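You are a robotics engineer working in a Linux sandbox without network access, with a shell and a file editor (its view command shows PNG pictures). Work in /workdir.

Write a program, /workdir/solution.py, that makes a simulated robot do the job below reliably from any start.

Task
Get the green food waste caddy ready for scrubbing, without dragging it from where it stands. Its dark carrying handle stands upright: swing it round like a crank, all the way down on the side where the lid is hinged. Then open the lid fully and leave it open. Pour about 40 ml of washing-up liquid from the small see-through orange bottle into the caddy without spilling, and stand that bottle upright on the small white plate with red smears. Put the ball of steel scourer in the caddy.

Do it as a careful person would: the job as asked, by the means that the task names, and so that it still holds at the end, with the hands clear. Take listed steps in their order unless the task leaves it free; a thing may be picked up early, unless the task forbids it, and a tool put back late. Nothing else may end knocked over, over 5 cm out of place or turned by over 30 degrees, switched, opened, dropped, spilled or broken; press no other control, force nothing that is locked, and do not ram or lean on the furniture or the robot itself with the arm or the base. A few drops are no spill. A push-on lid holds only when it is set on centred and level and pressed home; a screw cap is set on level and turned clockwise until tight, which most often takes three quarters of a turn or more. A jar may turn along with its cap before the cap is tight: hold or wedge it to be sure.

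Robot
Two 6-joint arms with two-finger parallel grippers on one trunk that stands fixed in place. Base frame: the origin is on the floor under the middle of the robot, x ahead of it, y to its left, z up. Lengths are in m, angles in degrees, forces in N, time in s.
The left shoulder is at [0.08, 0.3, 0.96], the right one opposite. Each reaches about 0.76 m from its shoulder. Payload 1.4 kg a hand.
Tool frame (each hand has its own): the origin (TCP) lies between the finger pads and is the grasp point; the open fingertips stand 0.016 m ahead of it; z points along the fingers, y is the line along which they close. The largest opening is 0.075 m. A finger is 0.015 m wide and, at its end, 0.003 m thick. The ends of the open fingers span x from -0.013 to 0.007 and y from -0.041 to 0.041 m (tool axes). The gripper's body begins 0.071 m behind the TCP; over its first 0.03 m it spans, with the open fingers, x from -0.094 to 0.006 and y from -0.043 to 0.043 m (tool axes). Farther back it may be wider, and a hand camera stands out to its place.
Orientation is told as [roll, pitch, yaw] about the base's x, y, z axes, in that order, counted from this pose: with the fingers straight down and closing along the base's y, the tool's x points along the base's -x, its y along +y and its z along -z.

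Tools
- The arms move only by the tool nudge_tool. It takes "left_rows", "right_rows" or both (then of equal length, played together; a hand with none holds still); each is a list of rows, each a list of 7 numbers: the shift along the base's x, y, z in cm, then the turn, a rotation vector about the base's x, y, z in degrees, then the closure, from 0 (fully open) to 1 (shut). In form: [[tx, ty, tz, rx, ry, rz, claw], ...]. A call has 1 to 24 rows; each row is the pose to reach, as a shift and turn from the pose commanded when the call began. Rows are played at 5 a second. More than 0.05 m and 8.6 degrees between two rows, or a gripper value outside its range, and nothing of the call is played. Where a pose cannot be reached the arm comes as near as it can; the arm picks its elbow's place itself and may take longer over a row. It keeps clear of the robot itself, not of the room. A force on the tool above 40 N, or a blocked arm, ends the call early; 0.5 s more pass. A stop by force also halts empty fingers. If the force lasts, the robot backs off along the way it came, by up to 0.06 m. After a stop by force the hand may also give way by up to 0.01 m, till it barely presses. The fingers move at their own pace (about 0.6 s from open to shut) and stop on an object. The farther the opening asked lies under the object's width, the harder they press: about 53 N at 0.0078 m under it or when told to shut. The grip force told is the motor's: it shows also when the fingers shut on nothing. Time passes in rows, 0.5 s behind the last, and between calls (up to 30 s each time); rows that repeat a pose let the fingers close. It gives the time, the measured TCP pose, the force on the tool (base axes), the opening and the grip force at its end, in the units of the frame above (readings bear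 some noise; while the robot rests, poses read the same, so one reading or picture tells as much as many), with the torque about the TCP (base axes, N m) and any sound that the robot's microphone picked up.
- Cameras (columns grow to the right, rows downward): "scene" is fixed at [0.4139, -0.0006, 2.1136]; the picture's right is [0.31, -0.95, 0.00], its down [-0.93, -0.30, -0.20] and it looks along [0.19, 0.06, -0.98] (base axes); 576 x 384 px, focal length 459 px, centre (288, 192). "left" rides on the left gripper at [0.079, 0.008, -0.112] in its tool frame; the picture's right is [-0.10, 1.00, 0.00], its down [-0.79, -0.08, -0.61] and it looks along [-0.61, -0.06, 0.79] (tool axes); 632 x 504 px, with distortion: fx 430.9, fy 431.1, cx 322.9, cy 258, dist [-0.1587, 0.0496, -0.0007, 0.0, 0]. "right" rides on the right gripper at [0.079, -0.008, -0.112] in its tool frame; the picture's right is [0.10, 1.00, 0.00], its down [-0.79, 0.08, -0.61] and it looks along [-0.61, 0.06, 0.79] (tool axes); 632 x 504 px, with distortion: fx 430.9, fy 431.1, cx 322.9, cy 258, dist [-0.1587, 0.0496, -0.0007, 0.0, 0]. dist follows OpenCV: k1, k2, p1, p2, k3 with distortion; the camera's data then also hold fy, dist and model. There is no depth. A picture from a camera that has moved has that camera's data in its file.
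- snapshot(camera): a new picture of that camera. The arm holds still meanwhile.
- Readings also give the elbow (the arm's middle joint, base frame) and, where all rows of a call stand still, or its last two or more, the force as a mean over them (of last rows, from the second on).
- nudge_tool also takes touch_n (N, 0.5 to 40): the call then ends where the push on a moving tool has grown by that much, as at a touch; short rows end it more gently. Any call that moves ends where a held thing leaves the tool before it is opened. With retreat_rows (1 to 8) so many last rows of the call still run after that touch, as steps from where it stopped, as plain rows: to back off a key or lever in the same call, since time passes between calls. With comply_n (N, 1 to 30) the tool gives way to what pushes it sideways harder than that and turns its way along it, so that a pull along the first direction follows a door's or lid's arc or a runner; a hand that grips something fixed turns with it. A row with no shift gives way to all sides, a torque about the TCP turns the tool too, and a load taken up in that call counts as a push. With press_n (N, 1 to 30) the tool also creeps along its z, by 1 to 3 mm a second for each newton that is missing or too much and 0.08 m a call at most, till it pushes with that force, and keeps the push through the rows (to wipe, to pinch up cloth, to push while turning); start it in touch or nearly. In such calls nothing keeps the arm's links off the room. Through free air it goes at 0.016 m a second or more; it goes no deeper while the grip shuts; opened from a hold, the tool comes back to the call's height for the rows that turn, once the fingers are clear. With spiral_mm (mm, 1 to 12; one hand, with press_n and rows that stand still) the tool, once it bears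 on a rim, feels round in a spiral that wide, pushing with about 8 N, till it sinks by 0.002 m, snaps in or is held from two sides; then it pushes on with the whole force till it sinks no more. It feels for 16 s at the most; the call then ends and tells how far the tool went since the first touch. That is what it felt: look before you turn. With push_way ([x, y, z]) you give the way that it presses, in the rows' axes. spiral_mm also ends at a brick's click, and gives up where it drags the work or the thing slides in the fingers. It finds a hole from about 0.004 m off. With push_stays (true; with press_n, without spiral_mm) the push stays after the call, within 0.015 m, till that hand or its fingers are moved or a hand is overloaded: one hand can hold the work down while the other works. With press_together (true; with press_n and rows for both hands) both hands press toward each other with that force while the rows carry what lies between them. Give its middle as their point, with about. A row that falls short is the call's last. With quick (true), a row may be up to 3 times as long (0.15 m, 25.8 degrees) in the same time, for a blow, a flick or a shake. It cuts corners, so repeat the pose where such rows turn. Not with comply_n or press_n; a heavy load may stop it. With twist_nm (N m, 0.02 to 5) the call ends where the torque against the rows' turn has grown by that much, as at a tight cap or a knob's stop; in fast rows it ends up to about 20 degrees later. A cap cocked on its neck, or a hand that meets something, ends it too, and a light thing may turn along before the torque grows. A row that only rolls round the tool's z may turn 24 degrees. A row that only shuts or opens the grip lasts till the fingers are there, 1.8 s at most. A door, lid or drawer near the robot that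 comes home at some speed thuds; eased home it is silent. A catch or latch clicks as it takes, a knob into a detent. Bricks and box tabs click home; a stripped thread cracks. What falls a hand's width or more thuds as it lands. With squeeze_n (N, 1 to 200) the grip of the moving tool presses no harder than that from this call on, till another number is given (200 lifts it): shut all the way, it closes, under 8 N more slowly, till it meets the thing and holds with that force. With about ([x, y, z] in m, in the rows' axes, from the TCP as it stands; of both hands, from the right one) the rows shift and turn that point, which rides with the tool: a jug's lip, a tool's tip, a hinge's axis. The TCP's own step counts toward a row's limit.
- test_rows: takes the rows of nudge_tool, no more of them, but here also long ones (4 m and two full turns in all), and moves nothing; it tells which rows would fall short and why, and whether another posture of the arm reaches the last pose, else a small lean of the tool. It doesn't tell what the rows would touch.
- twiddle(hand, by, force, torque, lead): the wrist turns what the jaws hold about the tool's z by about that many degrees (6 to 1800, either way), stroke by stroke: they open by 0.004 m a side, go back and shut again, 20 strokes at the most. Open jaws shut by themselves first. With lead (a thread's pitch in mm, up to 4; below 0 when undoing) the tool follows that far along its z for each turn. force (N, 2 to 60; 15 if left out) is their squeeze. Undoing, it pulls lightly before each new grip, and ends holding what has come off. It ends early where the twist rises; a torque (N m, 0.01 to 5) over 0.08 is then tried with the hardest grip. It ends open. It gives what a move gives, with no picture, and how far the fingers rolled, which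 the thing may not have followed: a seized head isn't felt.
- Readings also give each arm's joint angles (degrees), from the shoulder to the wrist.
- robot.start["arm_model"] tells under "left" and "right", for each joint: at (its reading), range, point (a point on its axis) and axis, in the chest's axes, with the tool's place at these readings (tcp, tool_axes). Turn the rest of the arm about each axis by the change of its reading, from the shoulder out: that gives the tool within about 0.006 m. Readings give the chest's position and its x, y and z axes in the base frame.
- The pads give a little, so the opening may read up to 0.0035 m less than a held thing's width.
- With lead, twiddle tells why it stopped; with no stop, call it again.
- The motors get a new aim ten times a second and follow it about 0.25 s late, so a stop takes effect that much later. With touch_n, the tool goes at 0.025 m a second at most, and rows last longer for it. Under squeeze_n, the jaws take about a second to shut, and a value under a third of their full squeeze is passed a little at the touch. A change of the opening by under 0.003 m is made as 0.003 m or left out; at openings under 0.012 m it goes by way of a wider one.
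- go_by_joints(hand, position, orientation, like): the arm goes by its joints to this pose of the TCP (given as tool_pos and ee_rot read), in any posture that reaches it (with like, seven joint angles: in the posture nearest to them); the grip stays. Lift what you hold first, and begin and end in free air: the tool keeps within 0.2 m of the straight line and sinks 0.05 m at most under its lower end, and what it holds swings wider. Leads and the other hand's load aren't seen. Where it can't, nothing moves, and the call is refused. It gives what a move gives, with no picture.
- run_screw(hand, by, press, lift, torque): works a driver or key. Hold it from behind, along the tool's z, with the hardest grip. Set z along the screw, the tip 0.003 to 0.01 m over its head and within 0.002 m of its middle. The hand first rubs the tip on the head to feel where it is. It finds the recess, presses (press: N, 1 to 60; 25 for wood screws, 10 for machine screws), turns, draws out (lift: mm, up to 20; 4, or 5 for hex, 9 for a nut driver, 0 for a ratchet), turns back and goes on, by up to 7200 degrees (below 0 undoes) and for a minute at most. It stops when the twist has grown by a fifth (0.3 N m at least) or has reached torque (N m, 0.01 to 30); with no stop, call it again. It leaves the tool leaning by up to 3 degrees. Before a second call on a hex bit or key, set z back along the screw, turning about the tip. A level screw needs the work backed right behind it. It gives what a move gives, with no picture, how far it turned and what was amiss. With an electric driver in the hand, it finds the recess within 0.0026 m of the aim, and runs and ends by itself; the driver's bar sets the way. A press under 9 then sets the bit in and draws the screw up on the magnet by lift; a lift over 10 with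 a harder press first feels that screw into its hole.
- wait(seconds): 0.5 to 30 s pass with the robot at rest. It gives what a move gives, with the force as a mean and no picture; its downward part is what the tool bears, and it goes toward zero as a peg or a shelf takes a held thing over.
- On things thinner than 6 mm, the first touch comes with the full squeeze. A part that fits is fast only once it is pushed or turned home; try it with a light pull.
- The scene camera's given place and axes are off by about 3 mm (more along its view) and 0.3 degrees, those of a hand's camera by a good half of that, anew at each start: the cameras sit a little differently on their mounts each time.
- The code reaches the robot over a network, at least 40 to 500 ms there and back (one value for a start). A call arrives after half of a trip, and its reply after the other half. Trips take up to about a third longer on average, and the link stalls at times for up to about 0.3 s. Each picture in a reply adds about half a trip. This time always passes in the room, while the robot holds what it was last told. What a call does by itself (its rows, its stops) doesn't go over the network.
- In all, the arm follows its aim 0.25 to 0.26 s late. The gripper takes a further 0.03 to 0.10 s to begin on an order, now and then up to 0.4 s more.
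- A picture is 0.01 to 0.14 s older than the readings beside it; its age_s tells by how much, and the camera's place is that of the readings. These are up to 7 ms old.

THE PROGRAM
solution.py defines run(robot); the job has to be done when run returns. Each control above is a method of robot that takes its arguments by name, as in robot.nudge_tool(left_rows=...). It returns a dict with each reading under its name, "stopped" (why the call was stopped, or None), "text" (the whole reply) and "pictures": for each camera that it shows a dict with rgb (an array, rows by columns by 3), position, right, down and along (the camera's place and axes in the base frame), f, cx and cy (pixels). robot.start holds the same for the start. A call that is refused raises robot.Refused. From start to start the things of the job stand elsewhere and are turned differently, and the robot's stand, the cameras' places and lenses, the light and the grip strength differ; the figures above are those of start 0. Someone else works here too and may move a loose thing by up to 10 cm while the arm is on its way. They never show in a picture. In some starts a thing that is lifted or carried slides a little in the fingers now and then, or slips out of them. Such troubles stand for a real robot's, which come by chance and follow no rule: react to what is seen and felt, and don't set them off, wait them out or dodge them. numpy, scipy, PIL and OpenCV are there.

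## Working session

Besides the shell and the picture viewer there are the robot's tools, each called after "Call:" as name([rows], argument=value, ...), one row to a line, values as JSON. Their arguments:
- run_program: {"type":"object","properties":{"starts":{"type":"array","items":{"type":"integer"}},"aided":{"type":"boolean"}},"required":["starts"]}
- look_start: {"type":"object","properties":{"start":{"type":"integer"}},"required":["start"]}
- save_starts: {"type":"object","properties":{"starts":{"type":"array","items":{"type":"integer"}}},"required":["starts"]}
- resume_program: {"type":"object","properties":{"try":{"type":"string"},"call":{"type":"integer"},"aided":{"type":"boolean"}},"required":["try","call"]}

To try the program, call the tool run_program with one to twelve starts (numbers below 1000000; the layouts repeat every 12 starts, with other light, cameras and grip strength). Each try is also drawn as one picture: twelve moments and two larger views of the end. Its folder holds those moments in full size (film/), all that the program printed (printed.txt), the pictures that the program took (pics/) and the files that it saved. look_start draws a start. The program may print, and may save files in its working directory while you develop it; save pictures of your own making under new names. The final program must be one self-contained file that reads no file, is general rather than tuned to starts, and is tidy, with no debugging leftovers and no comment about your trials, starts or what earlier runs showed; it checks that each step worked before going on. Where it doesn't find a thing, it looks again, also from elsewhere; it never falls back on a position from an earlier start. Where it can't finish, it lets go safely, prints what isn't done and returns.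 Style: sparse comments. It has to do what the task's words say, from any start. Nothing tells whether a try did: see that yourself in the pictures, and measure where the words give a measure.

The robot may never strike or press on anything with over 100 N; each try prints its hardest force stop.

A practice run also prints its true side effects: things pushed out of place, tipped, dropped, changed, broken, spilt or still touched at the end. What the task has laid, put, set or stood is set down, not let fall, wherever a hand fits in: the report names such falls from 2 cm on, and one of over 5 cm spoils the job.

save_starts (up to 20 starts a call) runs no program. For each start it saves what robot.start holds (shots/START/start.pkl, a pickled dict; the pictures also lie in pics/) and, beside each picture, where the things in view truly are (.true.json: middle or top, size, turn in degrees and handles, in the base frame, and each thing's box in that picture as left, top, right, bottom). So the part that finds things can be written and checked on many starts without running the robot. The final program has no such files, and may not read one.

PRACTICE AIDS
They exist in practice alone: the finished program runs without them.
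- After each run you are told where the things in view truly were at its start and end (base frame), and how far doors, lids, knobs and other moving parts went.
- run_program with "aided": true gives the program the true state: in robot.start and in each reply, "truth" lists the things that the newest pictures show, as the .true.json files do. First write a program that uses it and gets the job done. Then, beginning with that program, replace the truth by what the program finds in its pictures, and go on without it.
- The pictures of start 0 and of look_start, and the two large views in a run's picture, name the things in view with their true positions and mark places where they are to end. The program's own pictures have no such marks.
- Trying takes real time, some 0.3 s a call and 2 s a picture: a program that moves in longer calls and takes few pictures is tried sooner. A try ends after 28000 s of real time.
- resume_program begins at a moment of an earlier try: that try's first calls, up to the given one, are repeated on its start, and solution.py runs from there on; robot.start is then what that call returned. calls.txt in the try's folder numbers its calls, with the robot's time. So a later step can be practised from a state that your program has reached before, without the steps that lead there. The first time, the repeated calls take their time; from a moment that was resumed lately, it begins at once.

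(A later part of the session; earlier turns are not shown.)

```bash
cd /workdir && cat src/g_job.py
```

```text
# ---------------------------------------------------------------- the job

DOSE, DOSE_SHORT = 40.0, 2.5
DWELL = 4.0


class Job(Watcher):
    def __init__(self, robot):
        super().__init__(robot)
        self.poured, self.tipped_with, self.late = 0.0, None, 0.0
        self.bottle_stands, self.scourer_in = False, False

    def swing_handle(self):
        world = self.world
        for end in (0,) if world.handle < -40 else (90, 55):
            plan = cheapest(fork_plan(world, hand, end) for hand in SIDE)
            if plan.lack < 1:
                break
        hand, poses = plan.hand, usable(plan, "swing the handle").poses()
        self.grip(hand, FORK)
        self.travel(hand, poses[0])
        for pose in poses[1:3]:
            self.sight_caddy(hand)
            self.goto(hand, pose, within=0.002)
        for k in (4, 6):
            self.move({hand: poses[k - 1:k + 1]}, step=0.012, turn=5)
            world.handle = plan.turns[k] + (10 if plan.turns[k] > 45 else -10)
            self.sight_caddy(hand, handle=10, needed=False)
            self.settle({hand: poses[k]}, within=0.003, tries=1)
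        self.slack[hand][2] = max(self.slack[hand][2], 0)
        self.move({hand: poses[7:9]}, step=0.012, turn=5)
        world.handle = HANDLE_DOWN if end else 0.0
        self.move({hand: poses[9:]}, step=0.015)

    def hook_lid(self, plan):
        world, hand, poses = self.world, plan.hand, plan.poses()
        self.grip(hand, OPEN)
        self.travel(hand, poses[0])
        self.sight_caddy(hand)
        for pose in (poses[1], (0.35 * poses[1][0] + 0.65 * poses[2][0], poses[2][1]), poses[2]):
            self.goto(hand, pose, step=0.008, point=plan.tip)
            self.sight_caddy(hand)
        self.goto(hand, poses[2], point=plan.tip)
        for first, last in ((3, 3), (4, 4), (5, 7), (8, 9), (10, 11)):
            self.move({hand: poses[first:last + 1]}, step=0.008, turn=4)
            self.settle({hand: poses[last]}, point=plan.tip, within=0.0015, tries=2)
            world.lid = plan.lid[last]
            fit = self.sight_caddy(hand, lid=6, needed=False)
            if fit and fit.own[1] < 2:
                world.lid = 0.0
                raise Failed("the finger lost the lid")
        world.lid = LID_OPEN
        self.move({hand: poses[12:]}, step=0.015)

    def pinch_lid(self, plans):
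        world = self.world

        def at(k, press=0.0):
            return {plan.hand: (plan.p[k] + press * plan.inward, plan.R[k]) for plan in plans}

        def move(steps, press=0.0, **options):
            self.move({hand: [at(k, press)[hand] for k in steps] for hand in SIDE}, **options)

        for hand, pose in at(0).items():
            self.grip(hand, 0)
            self.travel(hand, pose)
            self.sight_caddy(hand)
        for k, press in ((1, 0), (2, -0.004)):
            move([k], press, step=0.01)
            self.settle(at(k, press))
            for hand in SIDE:
                self.sight_caddy(hand)
        move([2], -0.002)
        self.settle(at(2, -0.002))
        move([2], 0.005, step=0.003)
        move([3], 0.005, step=0.005)
        world.lid = plans[0].lid[3]
        for hand in SIDE:
            self.sight_caddy(hand, lid=8, needed=False)
        move(range(4, 10), 0.005, step=0.008, turn=4)
        world.lid = LID_OPEN
        move([10, 11], step=0.008)

    def push_lid(self, plan):
        hand, poses = plan.hand, plan.poses()
        self.grip(hand, 0)
        self.travel(hand, poses[0])
        self.sight_caddy(hand, lid=3, needed=False)
        self.goto(hand, poses[1], within=0.003)
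        self.move({hand: poses[2:5]}, step=0.006, turn=4)
        self.world.lid = LID_OPEN
        self.move({hand: poses[5:]}, step=0.015)

    def open_lid(self):
        world = self.world
        if world.lid > 45:
            return self.push_lid(usable(cheapest(push_plan(world, hand) for hand in SIDE), "push the lid"))
        hook = cheapest(hook_plan(world, hand) for hand in SIDE)
        if hook.lack > 0.65:
            pinch = [pinch_plan(world, hand, SIDE[hand] * np.sign(world.axes[1, 0])) for hand in SIDE]
            if max(plan.lack for plan in pinch) < hook.lack:
                return self.pinch_lid([usable(plan, "lift the lid") for plan in pinch])
        self.hook_lid(usable(hook, "lift the lid"))

    def take_bottle(self, plan):
        world, hand, poses = self.world, plan.hand, usable(plan, "take the bottle").poses()
        self.grip(hand, OPEN)
        if plan.hold.by_neck:
            self.travel(hand, view_plan(world, hand, world.things["bottle"] + 0.06 * UP, 0.2).poses()[0])
            self.sight_bottle(hand)
        self.travel(hand, poses[0])
        for pose in poses[1:4]:
            self.sight_bottle(hand, needed=not plan.hold.by_neck)
            self.goto(hand, pose, step=0.01)
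        self.grip(hand, 0, 35)
        if abs(self.gap(hand) - (0.022 if plan.hold.by_neck else 0.066)) > 0.008:
            self.grip(hand, OPEN)
            raise Failed("the fingers missed the bottle")
        self.holds[hand], self.bottle_stands = plan.hold, False
        self.taken_from = world.things.pop("bottle")
        self.goto(hand, poses[4], step=0.008, within=0.004, tries=1)

    def stand_bottle(self, hand, at):
        """Sets the bottle down on the counter at a spot, or on the plate if none is given."""
        world, on_plate = self.world, at is None
        for _ in range(3):
            at = world.things["plate"] + PLATE_WELL if on_plate else at
            plan = usable(stand_plan(world, hand, self.holds[hand], at), "stand the bottle")
            self.travel(hand, plan.poses()[0])
            self.glance()
            if not on_plate or np.linalg.norm(world.things["plate"] + PLATE_WELL - at) < 0.012:
                break
        if not self.holds[hand].by_neck:
            self.wait(1)
            self.gauge(hand)
        p, R = self.holds[hand].tool(at, spin(plan.x[0] * UP))
        self.goto(hand, (p + 0.035 * UP, R), step=0.01, within=0.003, tries=2)
        self.goto(hand, (p + 0.012 * UP, R), step=0.01, within=0.002)
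        for depth in (0.012, 0.018, 0.024, 0.03):
            before = self.pose(hand)[0][2]
            touched = not self.follow({hand: [(p - depth * UP, R)]}, step=0.003, touch_n=5)
            height = self.pose(hand)[0][2]
            if touched and height < p[2] + 0.005 or height > before - 0.001:
                break
        self.grip(hand, OPEN)
        del self.holds[hand]
        world.things["bottle"] = at
        off = self.pose(hand)[0] - plan.p[1]
        self.move({hand: [(q + off, S) for q, S in plan.poses()[2:]]}, step=0.01)
        self.bottle_stands = bool(self.sight_bottle(hand, needed=False))

    def fetch(self, use):
        """Gives a hand that holds the bottle and is fit for a use; where it must first be set down for one, does that instead."""
        world = self.world
        if not self.holds:
            at = self.locate("bottle")
            grips = {hand: grip_plan(world, hand) for hand in SIDE}
            del world.things["bottle"]
            uses = {hand: use(hand, grips[hand].hold if grips[hand].lack < 1 else USUAL_HOLD) for hand in SIDE}
            world.things["bottle"] = at
            plan = min(grips.values(), key=lambda grip: grip.cost + uses[grip.hand].cost + 9 * (grip.lack > 1))
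            self.take_bottle(plan if plan.lack < 1 else cheapest([plan] + [grip_plan(world, hand, True) for hand in SIDE]))
        (hand, hold), = self.holds.items()
        if not hold.by_neck and use(hand, hold).lack < 1:
            return hand
        user = usable(cheapest(use(hand, USUAL_HOLD) for hand in SIDE), "use the bottle").hand
        self.stand_bottle(hand, free_spot(world, [(hand, hold), (user, USUAL_HOLD)], self.taken_from))

    def tilt(self, hand, lean=np.eye(3)):
        return angle(lean @ self.pose(hand)[1] @ self.holds[hand].axes[:, 2], UP)

    def tally(self, hand):
        """Reads the level, and books what has run out since the bottle was last tipped."""
        self.wait(2)
        ml, lean = self.gauge(hand)
        if self.tipped_with:
            self.poured, self.tipped_with = self.poured + self.tipped_with - ml, None
        return ml, lean

    def tip(self, hand, tilted, lean, ml, want):
        """Creeps up to the tilt at which a portion runs out and stays till it should have; gives the course of the tilt."""
        tilts = np.arange(50, 100, 0.1)
        peak = np.interp(want, outflow(ml, [(tilts, DWELL)]), tilts) - self.late
        asked, course = peak - 7 + self.tilt(hand) - self.tilt(hand, lean), []
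        self.move({hand: tilted(*np.linspace(self.tilt(hand), asked, 5)[1:])}, turn=3)
        self.tipped_with = ml
        for _ in range(14):
            asked += np.clip(0.8 * (peak - self.tilt(hand, lean)), 0, 3)
            began = self.now["time_s"]
            self.move({hand: tilted(asked)}, turn=4)
            course.append((self.tilt(hand, lean) + self.late, self.now["time_s"] - began))
            if outflow(ml, course + [(course[-1][0], 1.2 * course[-1][1])]) > want:
                break
        self.probe(hand, lean, course)
        return course + [(course[-1][0], 0.7 * course[-1][1])]

    def pour(self):
        """Pours in portions; the level, read with the bottle upright after each, tells how freely it runs."""
        world = self.world
        hand = self.fetch(lambda hand, hold: pour_plan(world, hand, hold, 48, 84))
        if not hand:
            return
        ml, _ = self.tally(hand)
        first, last = brim_tilt(ml) - 25, brim_tilt(ml + self.poured - DOSE) + 3
        hold = self.holds[hand]
        plan = usable(pour_plan(world, hand, hold, first, last), "pour")

        def tilted(*tilts):
            p, R = pour_poses(world, self.holds[hand], plan.x[None], np.minimum(tilts, last + 9), last)
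            return list(zip(p[0], R[0]))

        upright = usable(right_plan(world, hand, hold, *tilted(first)[0]), "right the bottle").poses()[-1]
        self.travel(hand, upright)
        self.settle({hand: upright}, within=0.006, tries=1)
        ml, lean = self.tally(hand)
        share = 0.4
        for _ in range(7):
            due = DOSE - self.poured
            if due < DOSE_SHORT:
                return
            self.goto(hand, tilted(first)[0], within=0.006, tries=1)
            self.check_caddy()
            self.probe(hand, lean, "upright")
            if hand not in self.sighted:
                self.sight_caddy(hand, needed=False)
            self.goto(hand, tilted(first)[0], within=0.004, tries=2)
            self.wait(1)
            _, lean = self.gauge(hand)
            self.probe(hand, lean, "tilted")
            if np.linalg.norm(self.holds[hand].lip - hold.lip) > 0.005:
                return self.move({hand: [upright]}, turn=4)
            try:
                course = self.tip(hand, tilted, lean, ml, min(due, max(due * share, 12)))
            finally:
                self.follow({hand: tilted(*np.linspace(max(self.tilt(hand) - 6, first), first, 5))}, turn=4)
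            self.wait(1)
            self.move({hand: [upright]}, turn=4)
            before, (ml, lean) = ml, self.tally(hand)
            offsets = np.arange(-2.5, 8, 0.1)
            self.late += np.interp(before - ml, outflow(before, [(tilt + offsets, seconds) for tilt, seconds in course]) + 0.01 * offsets, offsets)
            share = 0.75 if before - ml > 3 else share
            print("round: due %.1f model %.1f got %.1f ml %.1f brim %.1f late %.1f poured %.1f" % (due, outflow(before, course), before - ml, before, brim_tilt(before), self.late, self.poured))

    def shelve(self):
        world = self.world
        at = self.locate("plate") + PLATE_WELL
        hand = self.fetch(lambda hand, hold: stand_plan(world, hand, hold, at))
        if hand:
            self.stand_bottle(hand, None)

    def pick_scourer(self):
        world, planned = self.world, self.locate("scourer")
        plan = usable(cheapest(pick_plan(world, hand, planned + 0.012 * UP) for hand in SIDE), "take the scourer")
        hand, poses = plan.hand, plan.poses()
        self.grip(hand, OPEN)
        self.travel(hand, poses[0])
        for p, R in poses[1:3]:
            if not self.spy("scourer", self.picture(hand), world.things["scourer"], 0.04):
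                raise Failed("the scourer is not where it was")
            shift = world.things["scourer"] - planned
            self.goto(hand, (p + shift, R), within=0.002, tries=2)
        self.grip(hand, 0, 15)
        if not self.grasps(hand):
            self.grip(hand, OPEN)
            raise Failed("the fingers missed the scourer")
        self.taken_from = world.things.pop("scourer")
        self.move({hand: [(poses[3][0] + shift, R)]})
        return hand

    def put_scourer(self):
        hand = next(filter(self.grasps, SIDE), None) or self.pick_scourer()
        poses = usable(drop_plan(self.world, hand), "reach into the caddy").poses()
        self.travel(hand, poses[0])
        self.check_caddy()
        self.sight_caddy(hand, needed=False)
        self.move({hand: poses[1:2]}, step=0.01)
        self.goto(hand, poses[2], step=0.01, within=0.003)
        if not self.grasps(hand):
            raise Failed("the scourer slipped")
        self.grip(hand, OPEN)
        self.scourer_in = True
        self.move({hand: poses[1::-1]}, step=0.012)

    def undone(self):
        """The steps that the last survey shows to be left, in their order."""
        world, things = self.world, self.world.things
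        shelved = self.bottle_stands and np.linalg.norm(things.get("bottle", 9) - things.get("plate", 0)) < 0.04
        steps = [(world.handle > 85, "the handle is not down", self.swing_handle),
                 (world.lid > 100, "the lid is not open", self.open_lid),
                 (self.poured > DOSE - 2 * DOSE_SHORT, "the washing-up liquid is not poured", self.pour),
                 (shelved, "the bottle is not on the plate", self.shelve),
                 (self.scourer_in and "scourer" in self.unseen, "the scourer is not in the caddy", self.put_scourer)]
        return [step[1:] for step in steps if not step[0]]

    def back_off(self):
        self.wait(0.5)
        self.holds = {hand: hold for hand, hold in self.holds.items() if self.grasps(hand)}
        self.glance()
        for hand in set(SIDE) - self.parked:
            self.mind_arms()
            p, R = self.pose(hand)
            liked = 0.03 * UP if self.grasps(hand) else -0.06 * R[:, 2]
            self.follow({hand: escape_plan(self.world, hand, p, R, self.balls(hand), liked).poses()}, step=0.01)

    def let_go(self):
        """Sets down what is still held, and clears the hands."""
        for hand in filter(self.grasps, SIDE):
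            if hand in self.holds:
                self.stand_bottle(hand, free_spot(self.world, [(hand, self.holds[hand])], self.taken_from))
            else:
                poses = pick_plan(self.world, hand, self.taken_from + 0.014 * UP).poses()
                self.travel(hand, poses[3])
                self.goto(hand, poses[2], within=0.003)
                self.grip(hand, OPEN)
                self.move({hand: poses[1::-1]})
        self.park(*SIDE)

    def attempt(self, action):
        try:
            action()
            return True
        except (Failed, self.robot.Refused) as trouble:
            print("Trouble:", trouble)
            try:
                self.back_off()
            except (Failed, self.robot.Refused):
                pass
            return False

    def work(self):
        tries = []
        while max(map(tries.count, tries), default=0) < 5:
            poured = tries[-1:] == [self.pour] and self.holds and self.poured > DOSE - DOSE_SHORT
            if not poured and not self.attempt(self.survey):
                tries.append(self.survey)
            elif self.undone():
                tries.append(self.undone()[0][1])
                self.attempt(tries[-1])
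            else:
                break
        else:
            any(self.attempt(self.let_go) for _ in range(2))
            self.attempt(self.survey)
        for what, _ in self.undone():
            print("Not done:", what)
        print("About %.0f ml poured." % self.poured)


def run(robot):
    job = Job(robot)
    job.attempt(job.rise)
    job.work()
```

```bash
cd /workdir && cat src/b_vis.py
```

```text
# ---------------------------------------------------------------- pictures and edges

GREEN, DARK, CLEAR, LIQUID, SURFACE, FLOOR, COLLAR = range(7)
COARSE, FINE, DISTANT = (24, 24, 16, 16, 10, 6, 6, 4, 3, 2, 1.5), (10, 6, 4, 3, 2, 1.5), (4, 3, 2, 1.5, 1, 1)


class View:
    """A white-balanced picture with its camera; `covers` are convex things right before the lens, `solids` farther ones."""

    def __init__(self, pic):
        img = cv2.GaussianBlur(np.asarray(pic["rgb"], np.float32), (0, 0), 0.8)
        px = img[::4, ::4].reshape(-1, 3)
        grey = px[(np.ptp(px, axis=1) < 0.25 * px.max(1)) & (px.max(1) > 40) & (px.max(1) < 245)]
        self.img = img / np.median(grey / grey.mean(1, keepdims=True), axis=0) if len(grey) > 200 else img
        u, _, v = np.linalg.svd(np.array([pic["right"], pic["down"], pic["along"]], float).T)
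        self.at, self.R, self.f = np.array(pic["position"], float), u @ v, float(pic["f"])
        self.K = np.array([[self.f, 0, pic["cx"] - 0.5], [0, pic.get("fy", self.f), pic["cy"] - 0.5], [0, 0, 1.0]])
        self.dist = np.array(pic.get("dist", np.zeros(5)), float)
        self.size = np.array(img.shape[1::-1])
        self.covers, self.solids, self.step = [], [], 2.0

    def flat(self, P):
        c = (P - self.at) @ self.R
        return self.f * c[..., :2] / np.maximum(c[..., 2:], 0.01)

    def pixels(self, P):
        n = self.flat(P) / self.f
        r2 = np.minimum((n * n).sum(-1, keepdims=True), 1.5)
        k1, k2, p1, p2, k3 = self.dist
        m = n * (1 + r2 * (k1 + r2 * (k2 + r2 * k3))) + 2 * n * (n @ [p2, p1])[..., None] + r2 * [p2, p1]
        return m * self.K[[0, 1], [0, 1]] + self.K[:2, 2]

    def shows(self, P):
        px, flat = self.pixels(P), self.flat(P)
        free = (px > 3).all(-1) & (px < self.size - 4).all(-1) & ((P - self.at) @ self.R[:, 2] > 0.03)
        for cover in self.covers:
            free &= outside(flat, self.flat(cover)) > 4
        for solid in self.solids:
            free &= in_front(P, self.at, solid)
        return free

    def sample(self, px, img):
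        flat = np.resize(np.asarray(px, np.float32), (px.size // 2048 + 1, 1024, 2))
        values = cv2.remap(img, flat, None, cv2.INTER_LINEAR, borderMode=cv2.BORDER_REPLICATE)
        return values.reshape((-1,) + img.shape[2:])[:px.size // 2].reshape(px.shape[:-1] + img.shape[2:])


def greenness(col):
    return (col[..., 1] - 0.5 * (col[..., 0] + col[..., 2])) / (col[..., 1] + 15)


def tint(col):
    return np.log((col[..., 0] + 8) / (col[..., 2] + 8))


def hull(points):
    return cv2.convexHull(points.astype(np.float32), returnPoints=False)[:, 0]


def outside(points, shape):
    """How far 2D points lie outside the convex hull of `shape`."""
    h = shape[hull(shape)]
    n = unit((np.roll(h, -1, 0) - h)[:, ::-1] * [1, -1])
    return (points @ n.T - (h * n).sum(1)).max(-1)


def in_front(P, eye, solid):
    """Whether the lines of sight to points miss a convex solid."""
    faces = ConvexHull(solid).equations
    a, b = faces[:, :3] @ eye + faces[:, 3], P @ faces[:, :3].T + faces[:, 3]
    t = a / np.where(np.abs(a - b) > 1e-9, a - b, 1e-9)
    return np.where(a > b, t, 0).max(1) > np.minimum(np.where(a < b, t, 1).min(1), 1)


def outline(view, parts):
    """Points on the visible outlines of convex parts, each as two corners, a fraction between them and a kind of edge."""
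    flats = [view.flat(corners) for _, corners in parts]
    found, first = [], 0
    for (kind, corners), flat in zip(parts, flats):
        h = hull(flat)
        h = np.r_[h, h[0]]
        s = np.r_[0, np.cumsum(np.linalg.norm(np.diff(flat[h], axis=0), axis=1) + 1e-9)]
        at = np.arange(view.step / 2, min(s[-1], 4000), view.step)
        k = np.searchsorted(s, at) - 1
        rows = np.c_[h[k] + first, h[k + 1] + first, (at - s[k]) / np.diff(s)[k], np.full(len(k), kind)]
        P = corners[h[k]] + rows[:, 2:3] * (corners[h[k + 1]] - corners[h[k]])
        keep = view.shows(P)
        if kind >= SURFACE:
            keep &= outside(view.flat(P), flats[int(kind == COLLAR)]) < -6
        for (other, solid), shadow in zip(parts, flats):
            over = keep & (solid is not corners and kind < LIQUID) & (outside(view.flat(P), shadow) < 0.3)
            if over.any() and (kind, other) == (DARK, GREEN):
                over[over] = ~in_front(P[over], view.at, solid)
            keep &= ~over
        found.append(rows[keep])
        first += len(corners)
    i, j, t, kind = np.vstack(found).T
    return i.astype(int), j.astype(int), t[:, None], kind.astype(int)


def find_edges(view, px, n, kind, sigma):
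    """Along each outward normal, the offset of the likeliest edge of its kind, and a weight."""
    ds = max(0.5, sigma / 6)
    s = np.arange(-24, 25) * ds
    line = px[:, None] + s[:, None] * n[:, None]
    col = np.mean([view.sample(line + k * n[:, None, ::-1] * [1, -1], view.img) for k in (-1.2, 0, 1.2)], 0)
    a, b, s = col[:, 3:-7], col[:, 7:-3], s[5:-5]
    inner, outer = (col[:, :-10] + col[:, 1:-9]) / 2, (col[:, 10:] + col[:, 9:-1]) / 2
    gi, go, lighter = greenness(inner), greenness(outer), (b - a).sum(-1) / (b.sum(-1) + 30)
    if sigma > 4:
        rise = np.clip((np.clip(greenness(b), 0, 0.16) - np.clip(greenness(a), 0, 0.16)) / 0.1, -1, 1)
        green = np.maximum(-rise, 0) * (go < 0.1)
        dark = np.maximum(np.clip(lighter / 0.3, 0, 1) ** 2, rise)
        clear = (np.clip(tint(a), -0.1, 0.2) - np.clip(tint(b), -0.1, 0.2)) / 0.14
        fall = np.clip(tint(a), 0, 1) - np.clip(tint(b), 0, 1)
    else:
        step = np.linalg.norm(col[:, 6:-4] - col[:, 4:-6], axis=-1) / (col[:, 5:-5].sum(-1) / 3 + 40)
        green = step * np.clip((gi - go) / 0.03, 0, 1) * np.clip(gi / 0.04, 0, 1) * np.clip((0.16 - go) / 0.06, 0, 1) / 0.12
        dark = step * np.where(go - gi > 0.06, 1 / 0.12, (outer.sum(-1) > inner.sum(-1)) / 0.2)
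        clear = step * np.clip((np.maximum.accumulate(tint(inner), 1) - tint(outer)) / 0.06, 0, 1) / 0.06
        fall = 2.5 * (np.exp(-tint(b)) - np.exp(-tint(a)))
    dark *= (np.abs(gi) < 0.12) * (inner.mean(-1) < 130)
    clear *= np.clip((0.17 - tint(outer)) / 0.06, 0, 1) * (tint(inner) < 0.6) * (lighter > 0)
    liquid = fall / 0.5 * (tint(inner) > 0.3)
    surface = np.minimum(lighter / 0.07, 1.2) * (tint(outer) > 0.6) * (lighter < 0.25)
    floor = np.minimum(np.log((b[..., 0] + 8) * (a[..., 1] + 8) / (b[..., 1] + 8) / (a[..., 0] + 8)) / 0.045, 1.2) * (tint(outer) > 0.6)
    collar = np.minimum((tint(a) - tint(b)) / 0.06, 1.2) * (tint(inner) < 0.6)
    strength = np.maximum(np.choose(kind[:, None], [green, dark, clear, liquid, surface, floor, collar]), 0)
    k = (strength * np.exp(-0.5 * (s / (1.5 * sigma)) ** 2))[:, 1:-1].argmax(1) + 1
    peak = strength * (np.abs(s - s[k][:, None]) <= 2.1 * ds)
    peak = np.maximum(peak - 0.5 * peak.max(1, keepdims=True), 0)
    return (peak * s).sum(1) / (peak.sum(1) + 1e-9), np.minimum(strength[np.arange(len(k)), k], 1) ** 2


class Fit:
    """A shape laid onto the edges in a picture.

    The unknowns are its shift, its turn (degrees) about `pivot` and the shape's `own` numbers; `spread` is how well
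    they were known, as deviations or as a covariance.
    """

    def __init__(self, view, shape, pose, spread, sigmas, own=(), pivot=0.0, points=outline):
        self.start, self.pivot, self.shape = pose, pivot, shape
        x = x0 = np.r_[np.zeros(6), own]
        self.doubt = np.diag(np.square(spread) + 1e-14) if np.ndim(spread) == 1 else spread
        prior, free = np.linalg.inv(self.doubt), np.diag(self.doubt) > 1e-12
        self.support, self.evidence, self.hits, self.kind = 0.0, 0.0, np.zeros(0), np.zeros(0)
        for sigma in sigmas:
            i, j, t, kind = points(view, self.parts(x))
            if len(i) < 12:
                break

            def seen(x, ahead=0.0):
                corners = np.vstack([c for _, c in self.parts(x)])
                return view.pixels(corners[i] + (t + ahead) * (corners[j] - corners[i]))

            px = seen(x)
            n = unit((seen(x, 0.01) - px)[:, ::-1] * [1, -1])
            off, weight = find_edges(view, px, n, kind, sigma)
            J = np.stack([((seen(x + 1e-4 * d) - px) * n).sum(1) / 1e-4 if f else 0 * off for d, f in zip(np.eye(len(x)), free)], 1)
            d = 0 * x
            for width in (1.5, 1.5, 0.5, 0.5, 0.5, 0.5):
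                w = weight / (1 + ((off - J @ d) / (sigma * width)) ** 2) ** 2 / (1.5 * sigma) ** 2
                self.doubt = np.linalg.inv(J.T @ (J * w[:, None]) + prior)
                d = self.doubt @ (J.T @ (w * off) - prior @ (x - x0))
            x = x + d
            self.hits, self.kind, self.px = weight * np.exp(-0.5 * ((off - J @ d) / sigma) ** 2), kind, px + n * (J @ d)[:, None]
            self.support, self.evidence = self.hits.mean(), (self.hits - 0.35).sum()
        self.x, self.own, self.surprise = x, x[6:], np.sqrt((x - x0) @ prior @ (x - x0))
        self.p, self.R = self.pose(x)

    def pose(self, x):
        turn = spin(x[3:6])
        return self.pivot + x[:3] + turn @ (self.start[0] - self.pivot), turn @ self.start[1]

    def parts(self, x):
        p, R = self.pose(x)
        return [(kind, p + corners @ R.T) for kind, corners in self.shape(*x[6:])]


def best(fits):
    return max(fits, key=lambda fit: fit.evidence)


# ---------------------------------------------------------------- shapes

HINGE = np.array([0.0, 0.071, 0.159])
PIVOT = np.array([0.0, 0.0, 0.13])
HANDLE_DOWN, LID_OPEN = 94.0, 108.0
LENS = np.array([0.079, 0.008, -0.112])
BORE, SHOULDER, THROAT, LIP = 0.0323, 0.088, 0.119, 0.139
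ROUND = heading(np.arange(0, 360, 9.0))
HEIGHTS = np.arange(0.0015, LIP, 0.00025)
RADII = BORE - (BORE - 0.01) * np.clip((HEIGHTS - SHOULDER) / (THROAT - SHOULDER), 0, 1) ** 1.84


def swing(deg):
    """The turn of the handle or the lid toward the hinge side, in the caddy's axes."""
    return spin(vec(-np.asarray(deg, float), 0, 0))


def ring(a, b, r, z):
    q = [a - r, b - r, z] + r * heading(np.linspace(0, 90, 9))
    return np.vstack([q, q * [-1, 1, 1], q * [-1, -1, 1], q * [1, -1, 1]])


def box(lo, hi):
    return np.stack(np.meshgrid(*zip(lo, hi)), -1).reshape(-1, 3)


BODY = [np.vstack([ring(0.0632, 0.0503, 0.0343, 0), ring(0.0652, 0.0523, 0.0363, 0.003), ring(0.0762, 0.0635, 0.0368, 0.148)]),
        np.vstack([ring(0.0819, 0.0695, 0.0402, z) for z in (0.148, 0.158)])]
LID = [np.vstack([ring(0.0833 - e, 0.0704 - e, 0.0401 - e, z) for e, z in ((0.0017, 0.1595), (0, 0.162), (0, 0.1648), (0.001, 0.1688), (0.0034, 0.1708))]),
       np.vstack([box([-0.0341, -0.077, 0.162], [0.0341, -0.06, 0.165]), box([-0.0321, -0.075, 0.16], [0.0321, -0.06, 0.167])])]
BENDS = [(0.0939, -0.004, 0), (0.0939, 0.0881, 0), (0.0894, 0.0991, 45), (0.0784, 0.1036, 90)]
SECTIONS = [[[x - 0.0046 * k * np.cos(np.radians(a)), 0.0068 * y, z - 0.0046 * k * np.sin(np.radians(a))]
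             for k, y in ((0, 0.5), (0, -0.5), (1, 0.5), (1, -0.5), (0.5, 1), (0.5, -1))]
            for x, z, a in BENDS + [(-x, z, 180 - a) for x, z, a in BENDS[::-1]]]
FINGER_EDGE = np.array([(-43.8, 1.33, -30), (-14.6, -0.13, 5), (-5.15, 0.08, 15.9), (6.5, 0.08, 15.9), (6.5, 1.8, 15.9),
                        (6.5, 7.05, -12.65), (6.5, 15.1, -32)]) / 1000
FINGER = np.array([[7, 0, 16], [-5, 0, 16], [7, 3, 16], [-5, 3, 16], [7, 0, -60], [7, 30, -55], [7, 30, -70], [-70, 0, -55], [-70, 30, -60]]) / 1000


def caddy_shape(handle, lid):
    to_handle, to_lid = swing(handle), swing(lid)
    return ([(GREEN, part) for part in BODY + [HINGE + (part - HINGE) @ to_lid.T for part in LID]]
            + [(DARK, PIVOT + np.vstack(pair) @ to_handle.T) for pair in zip(SECTIONS, SECTIONS[1:])])


def upward(a, b):
    """The true vertical in the bottle's axes, from its slopes (degrees) along their x and y."""
    return unit([np.tan(np.radians(a)), np.tan(np.radians(b)), 1])


def rings(profile):
    return np.vstack([ROUND * r + z * UP for r, z in profile])


SHELL = [rings([(0.0337, 0.006), (0.0336, 0.088), (0.0322, 0.095), (0.0289, 0.102), (0.0238, 0.109), (0.0168, 0.116), (0.012, 0.12)]),
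         rings([(0.0132, 0.119), (0.0123, 0.135), (0.0112, LIP)])]


def bottle_shape(level, a=0.0, b=0.0, shaken=False):
    """The liquid under a surface that cuts the axis at `level`, that surface, and the clear shell."""
    up, radii = upward(a, b), RADII - 0.003 * shaken
    z = np.array([np.interp(level, np.maximum.accumulate(HEIGHTS + radii * slope), HEIGHTS) for slope in ROUND @ up / up[2]])
    walls = [ROUND * np.interp(h, HEIGHTS, radii)[:, None] + vec(0, 0, h) for h in (z, np.minimum(z, 0.102), np.minimum(z, SHOULDER), np.minimum(z, 0.005))]
    foot = rings([(radii[0] - 0.0015, 0.0015 + 0.0015 * shaken)])
    return [(LIQUID, np.vstack(walls + [foot])), (CLEAR, SHELL[0]), (CLEAR, SHELL[1]), (SURFACE, walls[0]),
            (FLOOR, rings([(0.031, 0.0012)])), (COLLAR, rings([(0.0143, 0.1207)]))]


def bottle_seen(view, foot, axes=np.eye(3)):
    """The bottle's shape for a picture: shaken liquid looks red instead of orange, and narrower."""
    P = foot + rings([(0.012, 0.025), (0.012, 0.05)]) @ axes.T
    r, g, _ = np.median(view.sample(view.pixels(P), view.img), 0)
    return lambda *own: bottle_shape(*own, shaken=r > 2.4 * g)


def volume(level, up):
    """Millilitres under that surface."""
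    c = np.clip((level - HEIGHTS) * up[2] / (np.hypot(up[0], up[1]) + 1e-6) / RADII, -1, 1)
    return float((RADII ** 2 * (np.pi - np.arccos(c) + c * np.sqrt(1 - c * c))).sum() * 250)


BRIM = np.array([(volume(LIP - 0.01 * np.tan(np.radians(t)), upward(t, 0)), t) for t in np.arange(89.5, 30, -0.5)]).T


def brim_tilt(ml):
    """The tilt at which so much liquid stands at the lip."""
    return np.interp(ml, *BRIM)


def outflow(ml, course):
    """Millilitres that run out over the lip, as over a weir, in a course of (tilt, seconds)."""
    left = ml
    for tilt, seconds in course:
        for _ in range(20):
            left = left - seconds / 20 * 0.33 * np.maximum(tilt - brim_tilt(left), 0) ** 2
    return ml - left


def hand_view(pic, hand, gap, mount, true_pose):
    """The picture of a hand's camera, with the pose that the tool read when it was taken and the one it is thought to have had."""
    view, s = View(pic), SIDE[hand]
    u, _, v = np.linalg.svd(np.array([[-0.0995 * s, 0.995, 0.0], [-0.7866, -0.0787 * s, -0.6125], [-0.6094, -0.0609 * s, 0.7905]]).T)
    R = view.R @ (u @ v).T
    view.read = view.at - R @ (LENS * [1, s, 1]), R
    p, R = view.tool = true_pose(*view.read)
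    view.at, view.R, view.step = p + R @ (LENS * [1, s, 1] + mount), R @ u @ v, 5.0
    finger = FINGER + [0, gap / 2, 0]
    view.covers = [p + part @ R.T for part in (finger, finger * [1, -1, 1], box([-0.094, -0.07, -0.09], [0.007, 0.07, -0.0625]))]
    return view


def mount_of(view, gap):
    """How far a hand's camera sits off its place, from where it shows the fingers."""
    edge = FINGER_EDGE + [0, gap / 2, 0]
    i, t = np.array([(k, (m + 0.7) / (n + 0.4)) for k, n in enumerate((24, 8, 8, 0, 24, 12)) for m in range(n)]).T
    i = i.astype(int)
    points = np.r_[i, i + 8], np.r_[i + 1, i + 7], np.r_[t, 1 - t][:, None], np.full(2 * len(i), DARK)
    fit = Fit(view, lambda: [(DARK, edge), (DARK, edge * [1, -1, 1])], view.tool, [0.002] * 3 + [0.17] * 3, (16,) + FINE,
              pivot=view.at, points=lambda *_: points)
    return -fit.x[:3] @ view.tool[1] * (fit.support > 0.3)


# ---------------------------------------------------------------- finding things

def spot(view, z, score, near=None, within=0.12):
    """The place on a level of the work area that scores best, and its score."""
    lo, hi = ([0.3, -0.55], [0.95, 0.55]) if near is None else (near[:2] - within, near[:2] + within)
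    for step in (0.006, 0.002):
        P = vec(*np.meshgrid(np.arange(lo[0], hi[0], step), np.arange(lo[1], hi[1], step)), z).reshape(-1, 3)
        P = P[view.shows(P)]
        if not len(P):
            return None, 0.0
        scores = score(P[:, None])
        at = P[np.argmax(scores)]
        lo, hi = at[:2] - 0.024, at[:2] + 0.025
    return np.average(P, 0, np.maximum(scores - scores.max() + 0.12, 0)), scores.max()


def blob(view, feature, z, inner, outer, *where):
    """The best place for a round patch that is all `feature`, with little of it round about."""
    def score(P):
        ahead = unit(P - view.at)
        side = unit(np.cross(view.R[:, 1], ahead))
        circle = ROUND[::2, :1] * side + ROUND[::2, 1:2] * np.cross(ahead, side)
        middle, edge, around = (view.sample(view.pixels(P + r * circle), feature.astype(np.float32)) for r in (inner / 2, inner, outer))
        return (middle.mean(1) + edge.mean(1)) / 2 - 0.5 * edge.std(1) - around.mean(1)

    return spot(view, z, score, *where)


def find_bottle(view, *where):
    r, g, b = np.moveaxis(view.img, 2, 0)
    orange, red = np.log((np.minimum(r, g) + 8) / (b + 8)), 1.6 * (np.log((r + 8) / (np.maximum(g, b) + 8)) - 0.45)
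    at, score = blob(view, np.clip(np.maximum(orange, red), 0, 0.9), TOP + 0.04, 0.026, 0.06, *where)
    if score > 0.28:
        fit = Fit(view, bottle_seen(view, at - 0.04 * UP), (at - 0.04 * UP, np.eye(3)), [0.01, 0.01, 0, 0, 0, 0, 0.015], DISTANT, own=[0.075])
        return fit.p


def held_bottle(view, hold):
    """The fit of the bottle in the hand. It may have slid or pivoted between the fingers, but only clear signs count for that."""
    p, R = view.tool
    pose = p + R @ hold.foot, R @ hold.axes
    shape = bottle_seen(view, *pose)

    def laid(foot, axes, level, slide=0.0, pivot=0.0, give=1.0):
        turn = spin(pivot * R[:, 1])
        axes = turn @ axes
        ways = np.array([np.cross(R[:, 1], axes[:, 2]), R[:, 1], axes[:, 2]])
        blocks = (ways.T @ np.diag(np.square(d)) @ ways for d in ([0.003 * give, 0.001, 0.004 * give], [1, 4 * give, 0.1]))
        own = [level + slide, *np.degrees(np.arctan(axes[2, :2] / axes[2, 2]))]
        return Fit(view, shape, (p + turn @ (foot - p) - slide * axes[:, 2], axes), block_diag(*blocks, np.diag([0.02, 4, 4]) ** 2), COARSE, own, p)

    fit = best(laid(*pose, level, give=0.07 if hold.gauged else 1) for level in (0.025, 0.04, 0.055, 0.07, 0.085))
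    for margin in (18 * hold.gauged, 2, 2):
        moved = best(laid(fit.p, fit.R, fit.own[0], slide, pivot) for slide in (-0.007, 0, 0.007, 0.015) for pivot in (-10, 0, 10))
        if moved.evidence <= fit.evidence + max(margin, 2):
            break
        fit = moved
    return fit


def find_scourer(view, *where):
    grey = np.log(view.img.mean(2) + 20).astype(np.float32)
    speckle = np.sqrt(np.maximum(cv2.cornerMinEigenVal(grey, 5), 0))
    speckle = cv2.GaussianBlur(np.clip(speckle / 0.13, 0, 1), (0, 0), 0.002 * view.f / (view.at[2] - TOP))
    at, score = blob(view, speckle, TOP + 0.012, 0.017, 0.046, *where)
    if score > (0.42 if view.covers else 0.56):
        return at - 0.012 * UP


def find_plate(view, *where):
    r, g, b = np.moveaxis(view.img, 2, 0)
    light, smear = np.log(b + 20).astype(np.float32), np.clip((r - np.maximum(g, b)) / (r + 20) / 0.1, 0, 1).astype(np.float32)

    def score(P):
        rim, beyond = (view.sample(view.pixels(P + radius * ROUND), light) for radius in (0.093, 0.106))
        inside = view.sample(view.pixels(P + np.linspace(0.015, 0.07, len(ROUND))[::-1, None] * ROUND[np.arange(len(ROUND)) * 11 % len(ROUND)]), smear)
        return (np.clip((rim - beyond) / 0.2, -0.3, 1) * (rim > np.median(light))).mean(1) * np.minimum(0.3 + 7 * inside.mean(1), 1)

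    at, score = spot(view, TOP + 0.02, score, *where)
    if score > 0.35:
        return at - 0.02 * UP


def find_canister(view, *where):
    r, g, b = np.moveaxis(view.img, 2, 0)
    brown = np.clip(np.log((r + 8) / (g + 8)) / 0.4, 0, 1) * (g < 1.55 * b + 4) * (r < 2.2 * g)
    at, score = blob(view, brown, TOP + 0.224, 0.022, 0.045, *where)
    if score > 0.5:
        return at - 0.224 * UP


def green_mask(view, least=0.1):
    r, g, b = np.moveaxis(view.img, 2, 0)
    return ((g - np.maximum(r, b) > least * (g + 20)) & (b - r < 0.3 * g)).astype(np.uint8)


def find_caddy(view, handle, lid):
    """The best fits of the caddy, one for each way that its hinge may face."""
    green = green_mask(view)
    at, score = blob(view, green, TOP + 0.14, 0.05, 0.13)
    if score < 0.3:
        return None
    parts = caddy_shape(handle, lid)
    near = np.linalg.norm(np.argwhere(green)[:, ::-1] - view.pixels(at), axis=1) < 0.2 * view.f / np.linalg.norm(at - view.at)
    middle = np.argwhere(green)[near].mean(0)[::-1]

    def laid(yaw):
        p, R = at - 0.14 * UP, spin(yaw * UP)
        for _ in range(2):
            mask = np.zeros_like(green)
            for kind, corners in parts:
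                px = view.pixels(p + corners @ R.T)
                cv2.fillConvexPoly(mask, np.round(8 * px[hull(px)]).astype(np.int32), int(kind == GREEN), shift=3)
            gain = 2 * int(green[mask > 0].sum()) - int(mask.sum())
            J = (view.pixels(p + 0.1 * UP + 0.01 * np.eye(3)[:2]) - view.pixels(p + 0.1 * UP)).T / 0.01
            p = p + np.r_[np.linalg.solve(J, middle - np.argwhere(mask).mean(0)[::-1]), 0]
        return gain, p, R

    def fit(p, R):
        return Fit(view, lambda: parts, (p, R), [0.01, 0.01, 0, 0, 0, 10], (4,) + DISTANT, pivot=p)

    first = best(fit(p, R) for _, p, R in sorted(map(laid, range(0, 360, 10)), key=lambda guess: -guess[0])[:4])
    return sorted((fit(first.p, first.R @ spin(turn * UP)) for turn in (0, 180)), key=lambda f: -f.evidence)
```

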